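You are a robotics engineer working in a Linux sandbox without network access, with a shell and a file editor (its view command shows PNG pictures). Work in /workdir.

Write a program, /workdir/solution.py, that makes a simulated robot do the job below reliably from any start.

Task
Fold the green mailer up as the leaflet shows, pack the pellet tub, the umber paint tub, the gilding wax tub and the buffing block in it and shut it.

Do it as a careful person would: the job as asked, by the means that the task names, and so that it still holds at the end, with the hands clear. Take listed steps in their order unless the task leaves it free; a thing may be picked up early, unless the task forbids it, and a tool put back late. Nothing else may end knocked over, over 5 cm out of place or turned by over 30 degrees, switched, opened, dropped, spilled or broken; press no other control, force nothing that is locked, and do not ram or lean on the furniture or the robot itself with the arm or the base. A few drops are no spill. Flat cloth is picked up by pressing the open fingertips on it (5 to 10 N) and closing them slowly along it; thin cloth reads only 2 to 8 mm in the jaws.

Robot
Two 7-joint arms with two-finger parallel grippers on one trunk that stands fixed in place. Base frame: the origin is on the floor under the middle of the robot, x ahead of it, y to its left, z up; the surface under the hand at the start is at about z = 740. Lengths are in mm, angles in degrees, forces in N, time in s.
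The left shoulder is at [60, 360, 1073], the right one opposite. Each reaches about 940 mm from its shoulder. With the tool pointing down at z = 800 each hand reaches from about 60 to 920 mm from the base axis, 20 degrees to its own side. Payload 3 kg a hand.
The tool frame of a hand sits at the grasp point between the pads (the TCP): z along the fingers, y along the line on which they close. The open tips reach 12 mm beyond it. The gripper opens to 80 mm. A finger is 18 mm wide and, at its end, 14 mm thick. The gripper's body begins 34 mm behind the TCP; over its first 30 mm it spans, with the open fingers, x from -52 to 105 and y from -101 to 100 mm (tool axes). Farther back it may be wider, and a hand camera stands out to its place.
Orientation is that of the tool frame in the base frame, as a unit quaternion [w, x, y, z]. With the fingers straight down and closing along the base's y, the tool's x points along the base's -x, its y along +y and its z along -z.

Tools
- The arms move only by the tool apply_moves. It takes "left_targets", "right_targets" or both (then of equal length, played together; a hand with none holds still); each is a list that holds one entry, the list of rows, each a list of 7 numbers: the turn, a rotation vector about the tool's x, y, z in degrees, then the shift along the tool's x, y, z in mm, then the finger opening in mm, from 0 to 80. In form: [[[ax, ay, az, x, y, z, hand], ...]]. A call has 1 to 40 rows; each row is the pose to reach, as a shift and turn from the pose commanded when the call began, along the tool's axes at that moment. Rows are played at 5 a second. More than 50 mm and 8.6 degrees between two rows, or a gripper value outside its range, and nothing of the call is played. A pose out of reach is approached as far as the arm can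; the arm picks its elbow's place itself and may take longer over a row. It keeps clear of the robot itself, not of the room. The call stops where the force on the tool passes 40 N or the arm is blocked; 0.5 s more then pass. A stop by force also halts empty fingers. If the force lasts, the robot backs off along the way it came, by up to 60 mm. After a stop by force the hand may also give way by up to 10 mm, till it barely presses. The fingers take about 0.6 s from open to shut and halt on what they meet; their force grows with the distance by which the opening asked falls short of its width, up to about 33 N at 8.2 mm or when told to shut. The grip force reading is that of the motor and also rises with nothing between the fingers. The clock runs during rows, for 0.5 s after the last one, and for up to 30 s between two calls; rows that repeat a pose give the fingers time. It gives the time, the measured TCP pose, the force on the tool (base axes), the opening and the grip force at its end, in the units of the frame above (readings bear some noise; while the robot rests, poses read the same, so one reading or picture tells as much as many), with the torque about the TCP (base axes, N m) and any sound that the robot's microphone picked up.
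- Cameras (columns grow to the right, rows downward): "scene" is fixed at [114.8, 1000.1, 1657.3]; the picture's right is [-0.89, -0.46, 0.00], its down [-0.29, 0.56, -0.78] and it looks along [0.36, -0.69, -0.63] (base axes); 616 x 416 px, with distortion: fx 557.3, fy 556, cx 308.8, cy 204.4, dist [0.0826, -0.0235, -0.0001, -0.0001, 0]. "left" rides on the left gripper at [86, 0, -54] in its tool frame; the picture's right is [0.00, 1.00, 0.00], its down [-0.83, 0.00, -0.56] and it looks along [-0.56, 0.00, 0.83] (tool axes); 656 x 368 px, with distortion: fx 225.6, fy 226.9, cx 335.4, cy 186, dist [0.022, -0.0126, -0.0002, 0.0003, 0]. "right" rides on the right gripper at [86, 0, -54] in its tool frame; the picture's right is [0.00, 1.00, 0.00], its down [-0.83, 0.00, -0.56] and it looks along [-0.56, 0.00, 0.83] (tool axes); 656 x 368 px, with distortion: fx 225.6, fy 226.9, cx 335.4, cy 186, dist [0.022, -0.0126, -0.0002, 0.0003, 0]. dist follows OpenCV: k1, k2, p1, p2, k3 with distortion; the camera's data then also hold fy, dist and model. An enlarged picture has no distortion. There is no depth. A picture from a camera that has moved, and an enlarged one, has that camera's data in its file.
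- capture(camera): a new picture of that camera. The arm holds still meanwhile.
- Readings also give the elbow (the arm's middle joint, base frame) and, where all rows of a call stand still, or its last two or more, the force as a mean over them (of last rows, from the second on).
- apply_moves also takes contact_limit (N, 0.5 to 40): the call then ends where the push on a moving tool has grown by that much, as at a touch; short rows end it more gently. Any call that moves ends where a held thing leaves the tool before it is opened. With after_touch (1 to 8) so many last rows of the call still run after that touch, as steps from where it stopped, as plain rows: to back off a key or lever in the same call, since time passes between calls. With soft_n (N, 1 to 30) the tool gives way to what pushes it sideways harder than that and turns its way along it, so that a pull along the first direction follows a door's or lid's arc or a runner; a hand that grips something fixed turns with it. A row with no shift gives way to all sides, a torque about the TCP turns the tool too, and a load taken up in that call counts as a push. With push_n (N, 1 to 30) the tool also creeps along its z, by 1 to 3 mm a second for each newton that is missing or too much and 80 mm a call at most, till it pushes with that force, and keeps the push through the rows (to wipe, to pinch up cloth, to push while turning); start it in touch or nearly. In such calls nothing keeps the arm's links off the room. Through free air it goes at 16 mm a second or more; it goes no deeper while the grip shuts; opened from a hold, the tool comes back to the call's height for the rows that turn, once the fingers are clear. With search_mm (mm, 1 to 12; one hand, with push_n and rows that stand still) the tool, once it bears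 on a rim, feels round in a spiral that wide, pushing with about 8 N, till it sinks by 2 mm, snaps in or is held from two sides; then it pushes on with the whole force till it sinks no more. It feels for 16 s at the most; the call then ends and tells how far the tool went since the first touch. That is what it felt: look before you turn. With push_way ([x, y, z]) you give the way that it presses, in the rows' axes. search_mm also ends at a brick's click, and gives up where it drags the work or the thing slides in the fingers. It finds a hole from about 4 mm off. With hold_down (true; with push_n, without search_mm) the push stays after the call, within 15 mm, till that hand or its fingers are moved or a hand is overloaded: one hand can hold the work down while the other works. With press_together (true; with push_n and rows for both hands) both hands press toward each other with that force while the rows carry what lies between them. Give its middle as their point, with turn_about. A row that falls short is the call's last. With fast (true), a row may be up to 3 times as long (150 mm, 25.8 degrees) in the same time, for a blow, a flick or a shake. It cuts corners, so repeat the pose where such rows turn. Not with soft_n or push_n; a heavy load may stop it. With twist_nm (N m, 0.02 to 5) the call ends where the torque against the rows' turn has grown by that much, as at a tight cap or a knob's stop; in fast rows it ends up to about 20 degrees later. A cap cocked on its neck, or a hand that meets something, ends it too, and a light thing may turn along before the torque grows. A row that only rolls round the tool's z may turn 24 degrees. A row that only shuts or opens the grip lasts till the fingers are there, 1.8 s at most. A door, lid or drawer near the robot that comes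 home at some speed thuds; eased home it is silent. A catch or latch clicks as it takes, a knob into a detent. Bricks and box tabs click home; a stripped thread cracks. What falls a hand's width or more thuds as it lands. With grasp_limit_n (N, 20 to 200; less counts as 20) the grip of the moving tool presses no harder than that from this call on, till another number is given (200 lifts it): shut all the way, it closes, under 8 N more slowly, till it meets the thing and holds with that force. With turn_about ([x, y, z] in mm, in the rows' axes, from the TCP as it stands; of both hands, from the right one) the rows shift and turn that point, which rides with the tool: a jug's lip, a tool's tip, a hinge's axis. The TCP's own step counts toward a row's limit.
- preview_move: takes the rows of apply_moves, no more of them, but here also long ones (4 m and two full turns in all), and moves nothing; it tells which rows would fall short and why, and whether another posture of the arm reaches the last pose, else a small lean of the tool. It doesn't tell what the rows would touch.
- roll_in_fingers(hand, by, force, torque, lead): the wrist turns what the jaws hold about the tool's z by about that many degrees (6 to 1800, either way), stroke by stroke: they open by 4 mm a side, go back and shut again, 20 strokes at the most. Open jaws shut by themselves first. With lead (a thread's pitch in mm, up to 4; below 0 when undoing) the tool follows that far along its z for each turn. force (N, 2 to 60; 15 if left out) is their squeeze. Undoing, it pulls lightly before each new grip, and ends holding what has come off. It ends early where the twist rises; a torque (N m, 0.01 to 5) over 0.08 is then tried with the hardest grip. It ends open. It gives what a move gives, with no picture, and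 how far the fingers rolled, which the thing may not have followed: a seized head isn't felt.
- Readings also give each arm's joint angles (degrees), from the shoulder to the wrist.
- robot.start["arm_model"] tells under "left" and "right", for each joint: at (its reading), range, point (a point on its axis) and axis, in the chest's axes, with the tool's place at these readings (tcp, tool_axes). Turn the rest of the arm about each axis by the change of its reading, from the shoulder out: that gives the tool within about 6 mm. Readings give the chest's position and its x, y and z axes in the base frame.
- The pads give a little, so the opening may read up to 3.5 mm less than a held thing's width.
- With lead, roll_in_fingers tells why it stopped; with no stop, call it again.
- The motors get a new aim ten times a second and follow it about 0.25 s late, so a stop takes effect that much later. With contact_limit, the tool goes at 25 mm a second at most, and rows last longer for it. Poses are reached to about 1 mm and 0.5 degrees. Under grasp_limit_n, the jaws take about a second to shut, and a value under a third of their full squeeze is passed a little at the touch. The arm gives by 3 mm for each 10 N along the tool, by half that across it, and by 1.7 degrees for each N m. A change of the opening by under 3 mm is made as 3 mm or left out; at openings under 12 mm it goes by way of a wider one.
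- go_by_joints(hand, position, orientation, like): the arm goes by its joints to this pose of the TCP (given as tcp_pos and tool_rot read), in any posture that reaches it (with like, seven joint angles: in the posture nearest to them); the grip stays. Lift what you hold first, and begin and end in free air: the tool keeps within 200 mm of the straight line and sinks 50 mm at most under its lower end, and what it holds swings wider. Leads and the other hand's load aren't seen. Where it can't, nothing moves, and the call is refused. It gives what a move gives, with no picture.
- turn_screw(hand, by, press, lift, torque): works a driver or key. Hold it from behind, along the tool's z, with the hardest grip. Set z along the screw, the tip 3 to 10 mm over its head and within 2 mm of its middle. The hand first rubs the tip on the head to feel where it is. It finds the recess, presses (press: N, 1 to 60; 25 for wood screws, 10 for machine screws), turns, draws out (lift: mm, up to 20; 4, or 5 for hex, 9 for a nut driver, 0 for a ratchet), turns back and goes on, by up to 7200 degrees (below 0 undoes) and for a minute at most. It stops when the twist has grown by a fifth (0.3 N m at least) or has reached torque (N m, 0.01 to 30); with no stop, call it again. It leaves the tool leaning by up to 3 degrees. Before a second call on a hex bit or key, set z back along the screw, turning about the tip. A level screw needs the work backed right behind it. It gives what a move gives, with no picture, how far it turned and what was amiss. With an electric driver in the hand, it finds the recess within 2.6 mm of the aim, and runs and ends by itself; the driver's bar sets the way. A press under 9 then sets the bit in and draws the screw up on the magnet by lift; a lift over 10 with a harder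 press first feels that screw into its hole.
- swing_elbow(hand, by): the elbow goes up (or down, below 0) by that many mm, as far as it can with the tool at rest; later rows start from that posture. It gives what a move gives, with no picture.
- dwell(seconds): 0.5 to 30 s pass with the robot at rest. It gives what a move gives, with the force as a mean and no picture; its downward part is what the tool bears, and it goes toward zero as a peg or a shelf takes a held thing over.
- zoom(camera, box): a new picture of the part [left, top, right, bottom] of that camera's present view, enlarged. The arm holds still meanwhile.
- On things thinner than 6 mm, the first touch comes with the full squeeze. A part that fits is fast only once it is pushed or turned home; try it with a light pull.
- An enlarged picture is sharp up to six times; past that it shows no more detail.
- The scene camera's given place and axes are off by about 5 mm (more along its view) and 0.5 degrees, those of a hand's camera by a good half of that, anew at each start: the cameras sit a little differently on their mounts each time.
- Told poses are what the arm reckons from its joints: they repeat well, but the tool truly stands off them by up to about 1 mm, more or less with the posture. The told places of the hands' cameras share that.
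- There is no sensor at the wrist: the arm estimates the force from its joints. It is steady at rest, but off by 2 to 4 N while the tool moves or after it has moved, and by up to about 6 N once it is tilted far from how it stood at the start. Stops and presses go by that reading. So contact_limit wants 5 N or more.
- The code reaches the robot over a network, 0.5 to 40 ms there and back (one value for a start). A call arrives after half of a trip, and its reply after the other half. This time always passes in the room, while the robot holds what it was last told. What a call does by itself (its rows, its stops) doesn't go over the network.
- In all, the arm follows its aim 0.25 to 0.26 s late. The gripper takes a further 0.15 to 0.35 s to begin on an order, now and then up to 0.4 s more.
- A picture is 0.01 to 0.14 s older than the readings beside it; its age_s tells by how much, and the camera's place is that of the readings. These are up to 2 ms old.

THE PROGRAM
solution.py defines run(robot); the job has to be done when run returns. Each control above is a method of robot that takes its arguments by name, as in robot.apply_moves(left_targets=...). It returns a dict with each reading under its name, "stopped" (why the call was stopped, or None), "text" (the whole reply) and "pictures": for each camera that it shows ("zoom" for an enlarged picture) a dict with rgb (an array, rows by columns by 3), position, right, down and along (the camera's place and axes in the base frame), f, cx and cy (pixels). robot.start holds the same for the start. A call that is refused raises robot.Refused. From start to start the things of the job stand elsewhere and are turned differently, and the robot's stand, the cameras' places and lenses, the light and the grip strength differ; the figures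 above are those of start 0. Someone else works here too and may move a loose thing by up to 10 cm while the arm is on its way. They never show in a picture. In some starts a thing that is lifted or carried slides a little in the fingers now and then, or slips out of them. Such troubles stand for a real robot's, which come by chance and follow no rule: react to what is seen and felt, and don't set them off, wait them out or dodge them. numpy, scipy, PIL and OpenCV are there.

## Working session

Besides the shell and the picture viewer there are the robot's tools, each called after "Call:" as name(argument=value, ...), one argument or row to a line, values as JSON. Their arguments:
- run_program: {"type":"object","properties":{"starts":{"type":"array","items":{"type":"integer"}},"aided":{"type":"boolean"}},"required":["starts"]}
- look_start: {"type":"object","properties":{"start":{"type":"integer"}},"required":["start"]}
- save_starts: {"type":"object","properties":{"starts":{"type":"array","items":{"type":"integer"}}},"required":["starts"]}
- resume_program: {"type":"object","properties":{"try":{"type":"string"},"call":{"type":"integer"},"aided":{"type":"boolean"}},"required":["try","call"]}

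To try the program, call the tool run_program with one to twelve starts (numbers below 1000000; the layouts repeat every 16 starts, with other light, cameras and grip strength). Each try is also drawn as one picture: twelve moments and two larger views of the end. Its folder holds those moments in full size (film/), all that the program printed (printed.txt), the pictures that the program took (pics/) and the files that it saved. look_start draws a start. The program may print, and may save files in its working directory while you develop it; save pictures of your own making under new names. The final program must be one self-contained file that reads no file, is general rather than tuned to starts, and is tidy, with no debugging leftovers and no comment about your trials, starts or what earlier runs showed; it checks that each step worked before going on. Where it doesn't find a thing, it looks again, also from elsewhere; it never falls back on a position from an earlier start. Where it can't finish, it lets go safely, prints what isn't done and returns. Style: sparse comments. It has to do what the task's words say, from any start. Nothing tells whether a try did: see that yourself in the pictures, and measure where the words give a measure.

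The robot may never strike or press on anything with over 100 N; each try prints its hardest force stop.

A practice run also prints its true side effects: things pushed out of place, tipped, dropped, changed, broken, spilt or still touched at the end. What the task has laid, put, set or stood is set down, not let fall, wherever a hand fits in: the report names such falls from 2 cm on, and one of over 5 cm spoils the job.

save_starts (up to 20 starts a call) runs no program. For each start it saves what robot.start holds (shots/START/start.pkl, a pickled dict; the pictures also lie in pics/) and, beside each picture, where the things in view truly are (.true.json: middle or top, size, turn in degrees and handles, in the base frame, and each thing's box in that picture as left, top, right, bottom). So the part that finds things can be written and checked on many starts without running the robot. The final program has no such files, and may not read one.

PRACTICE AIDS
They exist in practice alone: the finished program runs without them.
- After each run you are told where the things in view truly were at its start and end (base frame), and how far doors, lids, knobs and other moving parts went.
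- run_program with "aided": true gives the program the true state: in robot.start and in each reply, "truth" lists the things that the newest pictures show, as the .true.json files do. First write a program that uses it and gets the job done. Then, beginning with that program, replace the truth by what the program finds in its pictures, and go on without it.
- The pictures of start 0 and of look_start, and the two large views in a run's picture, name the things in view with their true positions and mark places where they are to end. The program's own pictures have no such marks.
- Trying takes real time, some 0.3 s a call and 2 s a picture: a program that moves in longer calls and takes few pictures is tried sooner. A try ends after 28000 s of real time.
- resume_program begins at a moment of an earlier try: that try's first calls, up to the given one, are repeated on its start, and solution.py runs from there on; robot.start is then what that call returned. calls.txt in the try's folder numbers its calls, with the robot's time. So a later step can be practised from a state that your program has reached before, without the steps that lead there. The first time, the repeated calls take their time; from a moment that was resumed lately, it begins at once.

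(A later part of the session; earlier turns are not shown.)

```bash
cd /workdir && cat dev2/d_steps.py
```

```text
def drag_blank(arms, frames):
    """Cages the blank by two opposite inside corners and leads it through as many of the poses as it can.

    Returns how far the board's top lies above the frame's origin.
    """
    def finger(side, corner, frame, z, slack=0):
        return frame @ at((*side * (corner + slack * np.sign(corner)), z), -90 * side * np.sign(corner[1]))

    def usable(corner, frame):
        azimuth = wrap(heading(frame) + np.degrees(np.arctan2(corner[1], corner[0])))
        return 20 <= azimuth <= 160 and all(arms.reaches(side, finger(side, corner, frame, 0, 5)) for side in SIDES)

    corners = np.array([(76 * sx, 159 * sy) for sx in (1, -1) for sy in SIDES])
    counts = [np.cumprod([usable(corner, frame) for frame in frames]).sum() for corner in corners]
    if max(counts) < 2:
        raise Unfinished('the blank lies out of reach')
    corner, frames = corners[np.argmax(counts)], frames[:max(counts)]
    first = lambda side, z: finger(side, corner, frames[0], z, 9)
    last = lambda side, z: finger(side, corner, frames[-1], z, 4)
    arms.both(*[[(first(side, 150), 0), first(side, 14)] for side in SIDES])
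    floor = {}
    for side in SIDES:
        touched = arms.go(side, [first(side, -9)], step=2, contact_limit=7)
        floor[side] = arms.tip(side)[2] + arms.force(side)[2] / 20 if touched else 0.0
        arms.go(side, [first(side, floor[side] + 0.3)])
    arms.mark()
    arms.both(*[[finger(side, corner, frame, floor[side] + 0.3) for frame in frames] for side in SIDES], step=9)
    arms.mark()
    arms.both(*[[last(side, floor[side] + 1), last(side, 120)] for side in SIDES])
    return np.mean(list(floor.values()))


def raise_front_wall(arms):
    """The wall overhangs the table's edge, so a finger gets under it."""
    hold = lambda z, x=26: at((x, 20, z), 180, 20, part=TOE)
    push = lambda x, z, lean: at((x, -25, z), 0, lean, part=HEEL)
    arc = lambda angle: push(*((-59, 1.5) + 48 * way(180 - angle) + 1.5 * way(270 - angle)), min(29 + angle / 3, 40))
    arms.both([(at((20, 60, 150), -130), 80), hold(20)], [(at((-126, -170, 200)), 0)])
    arms.go(LEFT, [hold(2), hold(-4.5, 24), hold(-4.5, 24)], step=3)
    arms.mark()
    arms.go(RIGHT, [push(-126, 70, 20), push(-126, 10, 20)])
    arms.go(RIGHT, [push(-126, -22, 20), push(-109, -22, 20)], step=8)
    arms.go(RIGHT, [push(-109, -10, 25), push(-107, 0, 29), push(-106, 8, 32), arc(20)], step=2.5)
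    arms.go(RIGHT, [arc(a) for a in (*range(30, 131, 10), 131, 131)], step=8)
    arms.dwell(8)
    arms.go(RIGHT, [arc(100), arc(70), push(-105, 55, 35), push(-110, 110, 15)], step=25)
    arms.mark()
    arms.both([shifted(hold(130), 34)], [at((-110, -150, 200))])


def pinch_front_wall(arms, side, y, lean=24, z=36):
    spot = lambda x, height: at((x, y, height), -90 * side, lean)
    arms.go(side, [(spot(-68, 100), 60), spot(-68, z), spot(-62, z)] + [(spot(-59, z), 0)] * 6, grasp_limit_n=200)
    if not 0.5 < arms.opening(side) < 9:
        raise Snag('the front wall is not between the fingers')
    arms.mark()
    return spot(-59, z)


def let_go(arms, side, held):
    arms.grip(side, 44)
    arms.go(side, [shifted(held, -7, 0, 70)])
    arms.mark()


def slide_box(arms, goal):
    held = pinch_front_wall(arms, RIGHT, -30, 10)
    arms.go(RIGHT, [goal @ held] * 2, step=15)
    arms.grip(RIGHT, 44)
    arms.go(RIGHT, [goal @ shifted(held, -7, 0, 70)])


def hook(x, y, z):
    return at((x, y, z), tilt=58, part=(9, 40, -12))


def hook_at(angle, y=82.5):
    x, z = (59, 1.5) + 186 * way(angle) + 1.5 * way(angle - 90)
    return hook(x, y, z)


def raise_back_wall(arms, angle):
    """One hand hooks under the tuck flap and swings lid and wall up; the other holds the blank down."""
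    arms.go(LEFT, [(at((200, 200, 260), tilt=20), 80)])
    if angle < 25:
        held = pinch_front_wall(arms, RIGHT, 50, 10, 32)
        rolled = lambda by: hinge((0, -149, 0), X, by) @ held
        arms.go(LEFT, [hook(250, 170, 70)])
        arms.go(RIGHT, [rolled(18)], step=25)
        arms.go(LEFT, [hook(247, 140, 51), hook(247, 76, 51)], step=30)
        arms.both([hook(247, 76, 51), hook(241, 83, 51)], [rolled(14), held, held], step=12)
        let_go(arms, RIGHT, held)
        arms.go(RIGHT, [(at((0, -15, 85)), 80), at((0, -15, 18))])
        arms.both([hook_at(15.5)], [at((0, -15, -3))] * 3, step=5)
        arms.go(LEFT, [hook_at(a) for a in np.linspace(20, 92, 13)], step=15)
        angle = 42
        arms.go(LEFT, [hook_at(a) for a in (80, 60, angle)], step=25)
        arms.go(RIGHT, [at((0, -15, 80)), at((-20, -120, 90), 20)])
    else:
        angle -= 10
        arms.go(LEFT, [hook_at(angle, 170), hook_at(angle)])
    arms.go(RIGHT, [(at((0, -197, 80), 90), 70), at((0, -197, 14), 90)])
    arms.go(RIGHT, [at((0, -197, -4), 90)] * 3, step=5)
    arms.mark()
    arms.go(LEFT, [hook_at(a) for a in np.linspace(angle, 138, 18)], step=15)
    arms.dwell(10)
    arms.go(LEFT, [hook_at(a) for a in (115, 100, 80, 62)] + [hook_at(58, 170)], step=25)
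    arms.mark()
    arms.both([at((80, 240, 280), -30)], [at((0, -197, 120), 90)])


def fold_ears(arms, side, back_wall, ends):
    """The other hand has the front wall."""
    def finger(end, angle):
        wall = back_wall + 6 if end > 0 else 90
        x, y = (59 + 35 / np.tan(np.radians(wall)), 95) + 42 * way(90 + angle) + 11.5 * way(angle)
        if end < 0:
            return at((-x, y, 31), part=(0, -47, 12), side=side)
        share = np.clip(angle / 90, 0, 1)
        return at((x, y, 35), -50 * (1 - share), 25 - 13 * share, part=(0, -47, 12), side=side)

    for end in ends:
        outside = shifted(finger(end, -10), y=35 * side)
        arms.go(side, [(shifted(outside, z=70), 80), outside, finger(end, -10)])
        arms.go(side, [finger(end, a) for a in (*range(0, 91, 15), 102, 114, 126, 138)], step=15)
        arms.dwell(6)
        arms.go(side, [finger(end, a) for a in (110, 85, 60)] + [shifted(finger(end, 60), 0, 30 * side, 70)], step=25)
        arms.mark()


def on_side_wall(angle, reach, off=1.5):
    return (-5, *((98, 1.5) + reach * way(angle) + off * way(angle - 90)))


def raise_side_wall(arms, side, held):
    """Rolling the box against the pinned panel sets the crease, so that a finger fits under the panel."""
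    pin = lambda y, z: at((-5, y, z), tilt=20, part=(0, 14, 12), side=side)
    rolled = lambda by: hinge((0, 98 * side, 1.5), -side * X, by) @ held
    arms.go(side, [(pin(203, 70), 0), pin(203, 14)])
    arms.go(side, [pin(203, -3)] * 3, step=5)
    arms.go(-side, [rolled(a) for a in np.linspace(5, 42 if side == RIGHT else 39, 9)], step=20, slack=20)
    arms.dwell(4)
    arms.go(-side, [rolled(29)], step=20)
    arms.go(side, [pin(203, 25), pin(259, 50)])
    arms.go(-side, [rolled(a) for a in (22, 15, 8, 3, 0)], step=20)
    arms.mark()
    under = lambda point, tilt=44: at(point, tilt=tilt, part=(0, 40, -3), side=side)
    arc = lambda angle, reach=118: under(on_side_wall(angle, reach), np.interp(angle, (15, 90), (44, 15)))
    arms.go(side, [(under((-5, 250, 60)), 80), under((-5, 240, 26)), arc(12)], step=25)
    arms.go(side, [arc(a) for a in np.linspace(21, 90, 9)], step=20)
    arms.dwell(4)
    arms.go(side, [arc(70), arc(50), arc(38), arc(38, 170), shifted(arc(38, 170), z=70)], step=25)
    arms.mark()


def level_hand(y, z, lean, part):
    return at((0, y, z), 90, lean, part=part)


LEVEL_APPROACH = [at((-50, 240, 220)), at((-10, 220, 150), 90, -40)]


def on_ears(z, y=101):
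    return level_hand(y, z, -78, (-9, 0, 3))


def hold_ears(arms):
    """The left hand lies level on the two left ears and draws them together, which rights both end walls."""
    arms.go(LEFT, [(place, 76) for place in LEVEL_APPROACH] + [on_ears(85, 150), on_ears(70)])
    path, opening = [], 76
    for width, z in ((62, 59.5), (50, 57), (40, 54.5), (40, 51)):
        path += [(on_ears(z), opening)] * 3 + [(on_ears(z), width)] * 3
        opening = width
    arms.go(LEFT, path + [(on_ears(54), 46)] * 4)
    arms.mark()


def leave_level(arms):
    here = arms.place(LEFT)
    arms.go(LEFT, [shifted(here, z=14), shifted(here, 0, 60, 25)] + LEVEL_APPROACH[::-1], step=30)
    arms.mark()


def roll_side_wall(arms, side):
    """Stands the wall up, rolls the inner wall over the ears and squeezes the two together."""
    def push(a):
        return at(on_side_wall(a, 100, 3), tilt=np.interp(a, (30, 90), (30, 10)), part=(0, -39, 12), side=side)

    def over(a):
        y, z = (96, 58) + 42 * way(90 + a) + 3.5 * way(a)
        part = (0, np.interp(a, (60, 90), (-39, -25)), 12)
        return at((-5, y, z), tilt=10 * (1 - a / 90), part=part, side=side)

    inside = lambda y, z, width=50: (at((-5, y, z), part=(0, -width / 2, 12), side=side), width)
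    arms.go(side, [(shifted(push(34), 0, 50 * side, 60), 50), shifted(push(34), y=35 * side), push(34)])
    arms.go(side, [push(a) for a in np.linspace(34, 88, 5)], step=20)
    arms.go(side, [over(a) for a in range(15, 91, 15)], step=15)
    arms.go(side, [inside(55, 50), inside(56, 40), inside(60, 30), inside(62, 21)], step=8)
    arms.go(side, [inside(70, 19, 34)] * 2 + [inside(80, 19, 22)] * 2, step=8)


def click_side_wall(arms, side):
    """The fingers squeeze the doubled wall and push it down until both tabs have clicked."""
    astride = lambda z, width: (at((-2, 95, z), side=side), width)
    for squeeze in (5, 0):
        arms.go(side, [astride(19, 20)] * 2 + [astride(19, squeeze)] * 7, step=8, grasp_limit_n=200)
        arms.go(side, [astride(z, squeeze) for z in np.repeat((15, 12, 9, 19), 3)], step=10)
        arms.go(side, [astride(19, 20)] * 3)
        arms.go(side, [astride(z, 20) for z in (22, 22, 17, 14, 11, 11, 11, 22)], step=8)
        if arms.heard.count('click') >= 2:
            return True
    return False


def fold_wing(arms, side, tuck_x):
    """The other hand steadies the upright lid by the tuck flap."""
    grasp = lambda x, z: at((x, 50, z), -90, 20, side=-side)

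    def finger(angle):
        x, y = (61, 87) + 38 * way(90 + angle) + 11.5 * way(angle)
        return at((x, y, 130), -45 * (1 - np.clip(angle / 90, 0, 1)), 15, part=(0, -47, 12), side=side)

    arms.go(-side, [(grasp(tuck_x, 260), 60), grasp(tuck_x, 201)] + [(grasp(59.5, 201), 0)] * 6, grasp_limit_n=200)
    if not 0.5 < arms.opening(-side) < 9:
        raise Snag('the tuck flap is not between the fingers')
    arms.mark()
    outside = shifted(finger(-12), y=40 * side)
    arms.go(side, [(shifted(outside, -90, 20 * side, 30), 80), shifted(outside, z=30), outside, finger(-12)])
    arms.go(side, [finger(a) for a in (7, 26, 45, 60, 75, 90, 102, 114, 125, 135, 145, 153, 160)], step=15)
    arms.dwell(6)
    arms.go(side, [finger(135), finger(105), finger(75), shifted(finger(75), -20, 50 * side, 20)], step=25)
    arms.mark()
    arms.grip(-side, 50)
    arms.go(-side, [grasp(59.5, 265)])


def on_lid(slope, reach=114.4, off=0.0):
    """(x, z) of a point of the lid, which stands `slope` degrees open; by default the tuck flap's hinge."""
    return (59, 59.5) + reach * way(180 - slope) + off * way(90 - slope)


def on_tuck(slope, fold, reach, off=1.5):
    return on_lid(slope) + reach * way(180 - slope + fold) + off * way(90 - slope + fold)


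def across(point, tilt, part=TIP, side=LEFT):
    """The fingers close along x; the hand tilts toward the front."""
    return at((point[0], 0, point[1]), -90, 0, -tilt, part, side)


def hold_box(arms):
    spot = lambda z, y=92.5: level_hand(y, z, -85, HEEL)
    arms.go(LEFT, [(place, 70) for place in LEVEL_APPROACH] + [spot(90, 150), spot(72)])
    arms.go(LEFT, [spot(56.5)] * 3, step=4)
    if arms.tip(LEFT)[2] < 67.5:
        raise Snag('the hand missed the top of the wall')
    arms.mark()


def crease_tuck(arms, tuck_x):
    """A pinch starts the fold; the palm then presses the flap's edge down."""
    def pinch(share):
        tilt = 36 * share
        return across(on_lid(90 + 8 * share) + 21 * way(90 + tilt) - (0, 2.5 * share), tilt, side=RIGHT)

    def palm(slope, fold, z=0):
        part = (0, -np.interp(fold, (20, 60), (25, 38)), -34)
        return across(on_tuck(slope, fold, 52, 0) + (0, z), np.interp(fold, (25, 80, 115), (4, 14, 33)), part, RIGHT)

    over = shifted(pinch(0), tuck_x - 59)
    arms.go(RIGHT, [(shifted(over, z=60), 56), over] + [(pinch(0), 0)] * 5, grasp_limit_n=200)
    if not 0.5 < arms.opening(RIGHT) < 9:
        raise Snag('the tuck flap is not between the fingers')
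    arms.go(RIGHT, [pinch(share) for share in (0.25, 0.5, 0.75, 1)])
    arms.dwell(3)
    arms.go(RIGHT, [across(on_lid(92) + 21 * way(114), 24, side=RIGHT)])
    arms.grip(RIGHT, 80)
    arms.go(RIGHT, [palm(90, 24, 12), palm(90, 24)])
    arms.mark()
    arms.go(RIGHT, [palm(np.interp(fold, (35, 112), (89, 85)), fold) for fold in np.linspace(35, 112, 10)], step=10)
    arms.dwell(6)
    arms.go(RIGHT, [palm(85, 95), palm(85, 80), palm(87, 62), palm(88, 55, 20), palm(88, 55, 70)], step=15)
    arms.mark()


def lower_lid(arms):
    """Bends the lid down once, so that it stays about half shut."""
    def finger(slope):
        x, z = on_lid(slope, 92, 1.5)
        return at((x, 0, z), part=TOE)

    arms.go(RIGHT, [(shifted(finger(108), z=110), 60), finger(108)])
    arms.go(RIGHT, [finger(slope) for slope in (*range(98, 7, -10), 4)], step=18)
    arms.dwell(4)
    arms.go(RIGHT, [finger(15), finger(30), finger(45), finger(60), at((-20, -120, 260))], step=25)
    arms.mark()


def cap(slope, x=0, z=0):
    """The shut left fingers stand behind the back wall while the palm keeps the lid at `slope`."""
    tilt = 0.42 * slope - 1
    up, front, normal = way(90 - tilt), way(180 - tilt), way(90 - slope)
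    tip = np.zeros(2)
    for _ in range(4):
        reach = np.clip((61 - tip[1]) / up[1], 0, 36)
        tip[0] = 61.5 + max(-14 * front[0], -(14 + reach / 3) * front[0] - reach * up[0])
        tip[1] += (1.5 - (tip + 46 * up + 98 * front - (59, 59.5)) @ normal) / normal[1]
    return across(tip + (x - 6, z), -tilt)


def shut_lid(arms):
    """The right hand keeps the tuck flap folded under while the left palm brings the lid down."""
    push = lambda point: at((point[0], -10, point[1]), 0, 45, part=HEEL)
    arms.both([(at((70, 40, 220), -90), 0), cap(40, 14, 50), cap(40, 12)], [(at((-110, -120, 220), 0, 20), 60)])
    arms.mark()
    arms.both([cap(33)], [push((-115, 160)), push(on_tuck(34, 15, 33))])
    arms.go(RIGHT, [push(on_tuck(34, fold, 33)) for fold in (40, 55, 68, 80, 92, 104, 116, 116)], step=6)
    steps = ((27, 117, 31), (27, 117, 31), (22, 116, 26), (22, 116, 26), (18, 113, 20), (18, 113, 20))
    arms.both([cap(slope) for slope, _, _ in steps], [push(on_tuck(*step)) for step in steps], step=5)
    arms.go(RIGHT, [push((-70, 80)), push((-110, 85))], step=10)
    for slope in (12, 6, 0, -4):
        arms.go(LEFT, [cap(slope, 2)] * 2, step=4)
        if slope > 0 and arms.force(LEFT)[2] > 16:
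            break
    else:
        arms.dwell(4)
    arms.mark()
    arms.both([cap(0, 6, 12), cap(0, 30, 130)], [push((-120, 110)), at((-110, -120, 220), 0, 20)], step=25)
```

```bash
cd /workdir && cat dev2/e_job.py dev2/z_dev.py
```

```text
def grasp_yaw(name, place, neighbours, tall):
    """The yaw at which the open fingers keep clear of the neighbours and the hand of tall things."""
    length, width, _ = THINGS[name]
    reach = width / 2 + 10
    fingers = grid((-9, 9), (-reach - 14, -reach, reach, reach + 14))
    body = np.r_[grid((-31, 20), np.linspace(-101, 101, 7)), grid((-108, -70, 52), (-17, 17))]

    def merit(yaw):
        hand = flat(*place[:2, 3], yaw)
        free = min(room(apply(hand, fingers), neighbours).min(), room(apply(hand, body), tall).min() - 8)
        return min(free, 14) - abs(yaw) / 60

    along = wrap(heading(place), 180)
    yaws = range(-120, 121, 15) if length == width else [y for y in along + np.array([-180, 0, 180]) if abs(y) < 125]
    return max(yaws, key=merit)


def slide_path(start, bench):
    """The poses by which the blank gets from `start` to the origin; a big turn is made within easy reach."""
    middle = pose((48, 0, 0))
    legs = [np.append((start @ middle)[:2, 3], heading(start)), np.array([48.0, 0, 0])]
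    if abs(legs[0][2]) > 25:
        pivot = np.clip(bench[0, 3] + legs[0][0], 490, 580) - bench[0, 3]
        legs[1:1] = [np.array([pivot, 0, angle]) for angle in (legs[0][2], np.sign(legs[0][2]) * 15)]
    steps = [np.linspace(a, b, int(np.abs((b - a) / (8, 8, 3)).max()) + 1, endpoint=False) for a, b in zip(legs, legs[1:])]
    return [flat(*step) @ np.linalg.inv(middle) for step in (*np.vstack(steps), legs[-1])]


BOX_OUTLINES = [rectangle(-63, 63, -101, 101), rectangle(50, 75, -137, 137)]
EASY_REACH = 520
# Where each thing is set down in the box, and where it is pushed from there.
SEATS = {'pellet tub': ((0, 28), (28, 48)), 'umber paint tub': ((-8, -10), (35, 0)),
         'gilding wax tub': ((-26, 38), None), 'buffing block': ((-12, -41), None)}
# From where the hands look: (point, yaw, lean), mirrored for the right hand.
SURVEY = [((-90, 160, 320), 0, -10), ((-30, 190, 300), -90, 0), ((50, 190, 240), -140, 0)]
VANTAGES = [((10, 290, 290), 0, -10), ((150, 330, 280), 0, -10), ((-50, 200, 300), 0, -10),
            ((220, 200, 320), -90, 0), ((-30, 400, 290), 0, -10)]


class Job:
    def __init__(self, robot):
        self.arms = Arms(robot)
        self.eyes = Eyes(robot, self.arms)
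        self.locked = set()
        self.board_felt = self.ears_slipped = False

    def attempt(self, what, step, done, tries=3):
        for _ in range(tries):
            if done():
                return
            try:
                step()
            except Snag as snag:
                print('%s: %s' % (what, snag))
                self.eyes.expect()
                self.arms.back_out()
            self.look()
        if not done():
            raise Unfinished(what)

    def local(self, place):
        return np.linalg.inv(self.arms.frame) @ place

    def fold(self, part, side=None):
        return self.eyes.state[panel(part, side)]

    def views_from(self, point, yaw, lean, frame=None):
        origin = np.eye(4) if frame is None else self.local(frame)
        self.arms.both(*[[(origin @ at(point, yaw, lean, side=side), 80)] for side in SIDES])
        self.arms.settle()
        self.arms.mark()
        return [self.eyes.view(side) for side in SIDES]

    def survey(self):
        eyes = self.eyes
        for x, y in ((570, 70), (570, -110), (570, 250), (700, 70)):
            self.arms.frame = eyes.frame(x, y, 0)
            views = self.views_from(*SURVEY[0])
            if eyes.find_blank(views):
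                self.arms.frame = eyes.frame(*apply(eyes.mailer, (48, 0))[:2], 0)
                for vantage in SURVEY[1:]:
                    views += self.views_from(*vantage)
                eyes.calibrate(views)
                if eyes.find_board(views):
                    return
                self.views_from(*SURVEY[1])
        raise Unfinished('finding the mailer on its board')

    def look(self):
        """Finds the mailer's place and folds. The cameras keep out of the front wall's plane."""
        x = -130 if self.locked else -60
        for point in ((x, 180, 330), (x + 50, 230, 380), (x + 130, 180, 380)):
            if self.eyes.find_mailer(self.views_from(point, -90, 0)):
                self.arms.frame = self.eyes.mailer
                return
        raise Unfinished('finding the mailer again')

    def look_for_things(self):
        """Looks from one place after another until all the things whose places are unknown have been seen."""
        missing = lambda: [name for name in THINGS if name not in self.eyes.things]
        for vantage in VANTAGES:
            if missing():
                self.eyes.find_things(self.views_from(*vantage, self.eyes.bench), missing())
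        if missing():
            raise Unfinished('finding the ' + ' and the '.join(missing()))

    def thing(self, name):
        return self.local(self.eyes.things[name])

    def others(self, name):
        return [footprint(other, self.thing(other)) for other in self.eyes.things if other != name]

    def pick(self, name, tall=()):
        """Returns the hand that holds the thing just above where it lay."""
        arms, eyes, (length, width, height) = self.arms, self.eyes, THINGS[name]
        side = LEFT if self.thing(name)[1, 3] > 0 else RIGHT
        tall = [*tall, *(apply(np.linalg.inv(arms.frame), outline) for outline in eyes.clutter)]
        spot = lambda z: at((*self.thing(name)[:2, 3], z), yaw)
        for _ in range(4):
            before, yaw = eyes.things[name], grasp_yaw(name, self.thing(name), self.others(name), tall)
            arms.go(side, [(spot(max(arms.tip(side)[2], 110)), width + 20), spot(110)])
            if not eyes.find_things([eyes.view(side)], [name], lambda place: apart(place, before)[0] < 150):
                raise Snag('the %s is not where it was' % name)
            if apart(before, eyes.things[name])[0] < 15:
                break
        yaw += wrap(heading(self.thing(name)) - yaw, 180) * (length != width)
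        low = max(self.thing(name)[2, 3] - height / 2 + 12, 3)
        arms.mark()
        arms.go(side, [spot(low + 35)])
        if arms.go(side, [spot(low)], step=5, contact_limit=9) and arms.tip(side)[2] > low + 5:
            raise Snag('a finger came down on the %s' % name)
        arms.grip(side, 0, grasp_limit_n=20)
        if not height - 6 < arms.opening(side) < width + 6:
            raise Snag('the %s is not between the fingers' % name)
        arms.mark()
        self.carry(side, name, [spot(low + 14)])
        del eyes.things[name]
        return side

    def carry(self, side, name, path, step=30):
        if self.arms.go(side, path, step=step) or self.arms.opening(side) < 12:
            self.arms.mark()
            raise Snag('the %s slipped out' % name)

    def way_back(self):
        return max(EASY_REACH - self.eyes.bench[0, 3], 0)

    def swept(self):
        """The parts of the board over which the blank and the fingers will pass."""
        path, back = slide_path(self.local(self.eyes.mailer), self.eyes.bench), self.way_back()
        return [np.vstack([apply(frame, CORNERS) for frame in path]), rectangle(218, 284, 80, 275),
                rectangle(-60, back + 60, -224, 224), rectangle(back - 46, back + 30, -338, 338)]

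    def free_spot(self, name):
        length, width, _ = THINGS[name]
        radius = np.hypot(length, width) / 2 if length > width else width / 2
        here = self.thing(name)[:2, 3]
        side = LEFT if here[1] > 0 else RIGHT
        spots = grid(range(-40, 321, 8), side * np.arange(180, 441, 8))
        beyond = self.eyes.beyond_board(apply(self.arms.frame, spots))
        spots = spots[(beyond < -width / 2 - 3) & (room(spots, self.swept()) > radius + 9)
                      & (room(spots, self.others(name)) > radius + 16)]
        spots = [spot for spot in spots if self.arms.reaches(side, flat(*spot, 0))]
        if not spots:
            raise Unfinished('setting the %s aside' % name)
        return min(spots, key=lambda spot: np.linalg.norm(spot - here)), radius

    def move_aside(self, name):
        arms, (spot, radius) = self.arms, self.free_spot(name)
        side = self.pick(name)
        here, yaw = arms.tip(side), heading(arms.place(side) @ pose(rotation=DOWN))
        over = 52 if room(np.linspace(here[:2], spot, 12), self.others(name)).min() < radius + 25 else 26
        self.carry(side, name, [at((*here[:2], over), yaw), at((*spot, over), yaw)])
        self.carry(side, name, [at((*spot, 12.5), yaw)], step=6)
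        arms.grip(side, THINGS[name][1] + 12)
        arms.go(side, [at((*spot, 110), yaw)])
        arms.mark()

    def clear_the_way(self):
        self.arms.frame = self.eyes.bench
        for _ in range(9):
            self.eyes.things.clear()
            self.look_for_things()
            names = [name for name in THINGS if room(footprint(name, self.thing(name)), self.swept()).min() < 3]
            if not names:
                return
            try:
                self.move_aside(names[0])
            except Snag as snag:
                print('clearing the board:', snag)
                self.arms.back_out()
        raise Unfinished('clearing the board')

    def blank_is_placed(self):
        start = np.linalg.inv(self.eyes.bench) @ self.eyes.mailer
        return self.board_felt and abs(start[0, 3]) < 5 and abs(start[1, 3]) < 15 and abs(heading(start)) < 3

    def place_blank(self):
        self.arms.frame = self.eyes.bench
        self.eyes.correct_height(drag_blank(self.arms, slide_path(self.local(self.eyes.mailer), self.eyes.bench)))
        self.board_felt = True

    def slide_to(self, place, within):
        def slide():
            self.eyes.expect({'x': place[0, 3], 'y': place[1, 3], 'angle': heading(place)})
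            slide_box(self.arms, self.local(place))
            self.arms.frame = place

        self.attempt('sliding the mailer within easy reach', slide,
                     lambda: max(apart(place, self.eyes.mailer) / np.array([within, 8])) < 1)

    def raise_front(self):
        self.eyes.expect({'front wall': 73})
        raise_front_wall(self.arms)

    def raise_back(self):
        self.eyes.expect({'back wall': 75})
        raise_back_wall(self.arms, self.fold('back wall'))

    def loose_ears(self, side):
        return [end for end, name in EARS.items() if self.fold(name, side) < 65]

    def fold_side(self, side, ends):
        self.eyes.expect({panel(EARS[end], side): 79 for end in ends})
        held = pinch_front_wall(self.arms, -side, -60 * side)
        fold_ears(self.arms, side, self.fold('back wall'), ends)
        let_go(self.arms, -side, held)

    def lift_side(self, side):
        self.eyes.expect({panel('outer wall', side): 46})
        held = pinch_front_wall(self.arms, -side, -60 * side)
        raise_side_wall(self.arms, side, held)
        let_go(self.arms, -side, held)

    def right_end_walls(self):
        """Only the left hand can lie level, so the right side is locked first."""
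        hold_ears(self.arms)
        self.eyes.expect({'front wall': 85, 'back wall': 85})
        self.eyes.find_mailer([self.eyes.view(RIGHT)])
        self.ears_slipped = min(self.fold('front wall'), self.fold('back wall')) < 80
        if self.ears_slipped:
            raise Snag('the end walls did not come upright')

    def lock_side(self, side):
        arms, first = self.arms, not self.locked
        if self.ears_slipped:
            self.ears_slipped = False
            return self.fold_side(LEFT, EARS)
        held = self.right_end_walls() if first else pinch_front_wall(arms, -side, -60 * side)
        self.eyes.expect({panel(part, side): 55 for part in ('outer wall', 'wall top', 'inner wall')})
        roll_side_wall(arms, side)
        arms.heard = ''
        clicked = click_side_wall(arms, side)
        if not clicked:
            if first:
                arms.go(LEFT, [(on_ears(57), 51)] * 4)
            clicked = click_side_wall(arms, side)
        if clicked:
            self.locked.add(side)
            self.eyes.expect({'back wall': 89})
            self.eyes.fix({'front wall': 89.5, **{panel(part, side): angle for part, angle in LOCKED.items()}})
        arms.go(side, [(at((-2, 95, z), side=side), 30) for z in (22, 95)], step=25)
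        arms.mark()
        if first:
            arms.go(side, [at((-40, 220, 200), -30, side=side)])
            leave_level(arms)
        else:
            let_go(arms, -side, held)

    def is_inside(self, place):
        return np.all(np.abs(self.local(place)[:2, 3]) < (56, 88))

    def look_into_box(self, side):
        eyes = self.eyes
        self.arms.go(side, [(at((-15, 0, 115)), 80)])
        self.arms.mark()
        eyes.things = {name: place for name, place in eyes.things.items() if not self.is_inside(place)}
        eyes.find_things([eyes.view(side)], THINGS, self.is_inside)

    def pack(self, name):
        arms, width = self.arms, THINGS[name][1]
        (x, y), pushed = SEATS[name]
        side = self.pick(name, BOX_OUTLINES)
        here, start = arms.tip(side), arms.place(side)
        wide = side * max(abs(here[1]), 290)
        path = [shifted(start, z=55 - here[2]), shifted(start, 0, wide - here[1], 55 - here[2])]
        path += [at((-30, wide, 60)), at((-25, 200 * side, 92)), at((-15, y, 92)), at((x, y, 75)), at((x, y, 34))]
        self.carry(side, name, path)
        self.carry(side, name, [at((x, y, 17))], step=6)
        arms.grip(side, width + 8)
        arms.mark()
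        if pushed:
            behind, end = at((x - width / 2 - 12, y, 18)), pushed[0] - 0.445 * width - 9
            arms.go(side, [behind] + [(behind, 0.45 * width)] * 3 + [at((end, pushed[1], 18))], step=12)
            x, y = end - 6, pushed[1]
            arms.go(side, [at((x, y, 18))])
        arms.go(side, [at((x - 2, y, 75))])
        self.look_into_box(side)

    def tuck_x(self):
        return self.eyes.point_of('tuck flap', (258, 0, 1.5))[0]

    def bend_wing(self, side):
        self.eyes.expect({panel('lid wing', side): 95})
        fold_wing(self.arms, side, self.tuck_x())

    def prepare_lid(self):
        self.eyes.expect({'tuck flap': 62, 'lid': 50})
        hold_box(self.arms)
        if self.fold('tuck flap') < 40:
            crease_tuck(self.arms, self.tuck_x())
        lower_lid(self.arms)
        leave_level(self.arms)

    def shut(self):
        self.eyes.expect({'tuck flap': 88, 'lid': 91})
        shut_lid(self.arms)

    def lay_out(self):
        self.survey()
        self.clear_the_way()
        self.look()
        self.attempt('sliding the blank to the table edge', self.place_blank, self.blank_is_placed, 6)

    def fold_box(self):
        self.attempt('raising the front wall', self.raise_front, lambda: self.fold('front wall') > 58)
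        self.attempt('raising the back wall', self.raise_back, lambda: self.fold('back wall') > 58)
        self.slide_to(self.eyes.bench @ pose((self.way_back(), 0, 0)), 9)
        for side in SIDES:
            self.attempt('folding the %s ears' % HAND[side], lambda: self.fold_side(side, self.loose_ears(side)),
                         lambda: not self.loose_ears(side))
        for side in (RIGHT, LEFT):
            self.attempt('raising the %s wall' % HAND[side], lambda: self.lift_side(side),
                         lambda: self.fold('outer wall', side) > 30)
            self.attempt('locking the %s wall' % HAND[side], lambda: self.lock_side(side), lambda: side in self.locked, 5)

    def fill_box(self):
        self.eyes.things.clear()
        for _ in range(12):
            self.look_for_things()
            self.look()
            names = [name for name in THINGS if not self.is_inside(self.eyes.things[name])]
            if not names:
                return
            try:
                self.pack(names[0])
            except Snag as snag:
                print('packing the %s: %s' % (names[0], snag))
                self.arms.back_out()
                self.look()
                self.eyes.things.clear()
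                self.look_into_box(LEFT)
            if len(self.eyes.things) < len(THINGS):
                self.look()
        raise Unfinished('packing the ' + ' and the '.join(names))

    def close_box(self):
        self.slide_to(shifted(self.eyes.mailer, y=-np.clip(self.eyes.mailer[1, 3] - 100, 0, 110)), 30)
        for side in (RIGHT, LEFT):
            self.attempt('folding the %s wing' % HAND[side], lambda: self.bend_wing(side),
                         lambda: self.fold('lid wing', side) > 82)
        self.attempt('folding the tuck flap', self.prepare_lid, lambda: self.fold('tuck flap') > 40 and self.fold('lid') > 35)
        self.attempt('shutting the lid', self.shut, lambda: self.fold('lid') > 82)

    def do(self):
        self.lay_out()
        self.fold_box()
        self.fill_box()
        self.close_box()


def run(robot):
    job = Job(robot)
    try:
        job.do()
    except (Snag, Unfinished) as trouble:
        try:
            job.arms.back_out()
        except Snag:
            pass
        print('Not done:', trouble)
    else:
        print('The mailer is folded, packed and shut.')


import inspect, json, os, pickle
_LOG = open('log.txt', 'w'); _N = [0]; _T = {}; _DATA = []
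def _ab(n): return ''.join(w[0] for w in n.split()[2:]).upper()
def _see(r):
    for t in r.get('truth') or []: _T[t['name']] = t
    return {t['name']: t for t in r.get('truth') or []}
def keep(r, cam):
    _see(r); p = dict(r['pictures'][cam]); p['rgb'] = cv2.imencode('.png', p['rgb'])[1]
    _DATA.append(dict(pic=p, cam=cam, tag=_where().split(':')[0], truth=dict(_T), seen=list(_see(r)), call=_N[0]))
def _say(o): _LOG.write(o.replace(', ', ',') + '\n'); _LOG.flush()
def _r(v, n=1): return np.round(np.array(v, float), n).tolist()
_fm, _ft, _fb, _ch = Eyes.find_mailer, Eyes.find_things, Eyes.find_board, Eyes.correct_height
def _find_mailer(e, views):
    pre = pickle.dumps({k: v for k, v in e.__dict__.items() if k not in ('robot', 'arms')})
    ok = _fm(e, views); m = _T.get('green mailer'); c = e.cover(views, e.state); s = e.state
    if _DATA: _DATA[-1]['eyes'] = pre
    o = '%d EYE %s %.2f at%s' % (_N[0], ok, c[0] / max(c[1], 1), _r([s['x'], s['y'], s['angle']]))
    if m: o += ' err%s' % _r([s['x'] - m['centre'][0], s['y'] - m['centre'][1], wrap(s['angle'] - m['yaw'] - 90)])
    _say(o + ''.join(' %s=%.0f/%.0f' % (_ab('a b ' + n), s[n], _T.get('green mailer ' + n, {}).get('now', -99)) for n in sorted(e.loose)))
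    return ok
def _find_things(e, views, *a):
    pre = pickle.dumps({k: v for k, v in e.__dict__.items() if k not in ('robot', 'arms')})
    if _DATA: _DATA[-1]['eyes'] = pre
    f = _ft(e, views, *a)
    _say('%d THINGS ' % _N[0] + ' '.join('%s %.2f %s' % (n.split()[-2][:3], o, _r(p[:3, 3] - _T[n]['centre'] if n in _T else p[:3, 3])) for n, (o, p) in f.items()))
    return f
def _find_board(e, views):
    ok = _fb(e, views); _say('BOARD %s %s %s bench %s z %.1f true %s mounts %s %s' % (ok, _r(e.board[:2, 3]), _r(e.board_size), _r(e.bench[:2, 3]), e.state['z'], _T.get('packing board', {}).get('centre'), _r(e.mounts[1]), _r(e.mounts[-1])))
    return ok
def _correct(e, by): _ch(e, by); _say('HEIGHT %.1f -> %.1f' % (by, e.state['z']))
Eyes.find_mailer, Eyes.find_things, Eyes.find_board, Eyes.correct_height = _find_mailer, _find_things, _find_board, _correct
def _where():
    f = [x for x in inspect.stack(0) if x.function not in ('_where', '_log', 'keep', 'call', 'send', 'play', 'go', 'both', 'grip', 'dwell', 'view', 'views_from', '<listcomp>', '<lambda>', 'carry', 'picture')]
    return '%s:%d' % (f[0].function, f[0].lineno)
class Spy:
    def __init__(s, robot): s.r = robot; s.start = robot.start; s.Refused = robot.Refused; s.prev = {}; s.job = None
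    def __getattr__(s, name):
        def call(**kw):
            r = getattr(s.r, name)(**kw); _N[0] += 1
            if name in ('apply_moves', 'dwell', 'go_by_joints') and s.job: s._log(r, kw)
            if name == 'capture': keep(r, kw['camera'])
            return r
        return call
    def _log(s, r, kw):
        d = _see(r); a = s.job.arms; a.reply = r; m = d.get('green mailer'); o = '%d %s' % (_N[0], _where())
        if m:
            o += ' M%s y%.0f' % (np.round(apply(np.linalg.inv(a.frame), m['centre'])).astype(int).tolist(), wrap(m['yaw'] + 90 - heading(a.frame))) + (' t%d' % m['tilt'] if m['tilt'] else '')
        for n, t in sorted(d.items()):
            if 'now' in t and 'mailer' in n and abs(t['now'] - s.prev.get(n, 0)) > 1.5: o += ' %s=%.0f' % (_ab(n), t['now']); s.prev[n] = t['now']
            if n in THINGS and np.abs(np.array(t['centre']) - s.prev.get(n, 0)).max() > 3:
                o += ' %s%s' % (n.split()[-2][:3], np.round(apply(np.linalg.inv(a.frame), t['centre'])).astype(int).tolist()) + ('t%d' % t['tilt'] if t['tilt'] else ''); s.prev[n] = np.array(t['centre'])
        for side in SIDES:
            if HAND[side] + '_targets' in kw or np.linalg.norm(a.force(side)) > 7:
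                o += ' %s%sF%sw%.0f' % (HAND[side][0], np.round(a.tip(side)).astype(int).tolist(), np.round(a.force(side)).astype(int).tolist(), a.opening(side))
        if 'look:' in o or 'settle' in o or 'reach' in r['text']: o += ' J%s%s' % tuple(np.round(r[h + '_joint angles']).astype(int).tolist() for h in ('left', 'right'))
        x = [l for l in r['text'].split('\n') if l and not l.startswith(('time_s', 'left_', 'right_', 'chest', 'left joints', 'right joints', 'stops so far'))]
        if x: o += '  >> ' + ' | '.join(x).replace(' (the readings are from after the stop)', '').replace('; the commanded pose is now the measured one', '').replace(', approached as far as the arm can', '')[:260]
        _LOG.write(o.replace(', ', ',') + '\n'); _LOG.flush()
def run(robot):
    spy = Spy(robot); job = Job(spy); spy.job = job
    try:
        DEV(job) if 'DEV' in globals() else job.do()
        print('DONE')
    except (Snag, Unfinished) as trouble:
        print('Not done:', trouble, 'at call', _N[0])
    finally:
        pickle.dump(_DATA, open('data.pkl', 'wb'))
```

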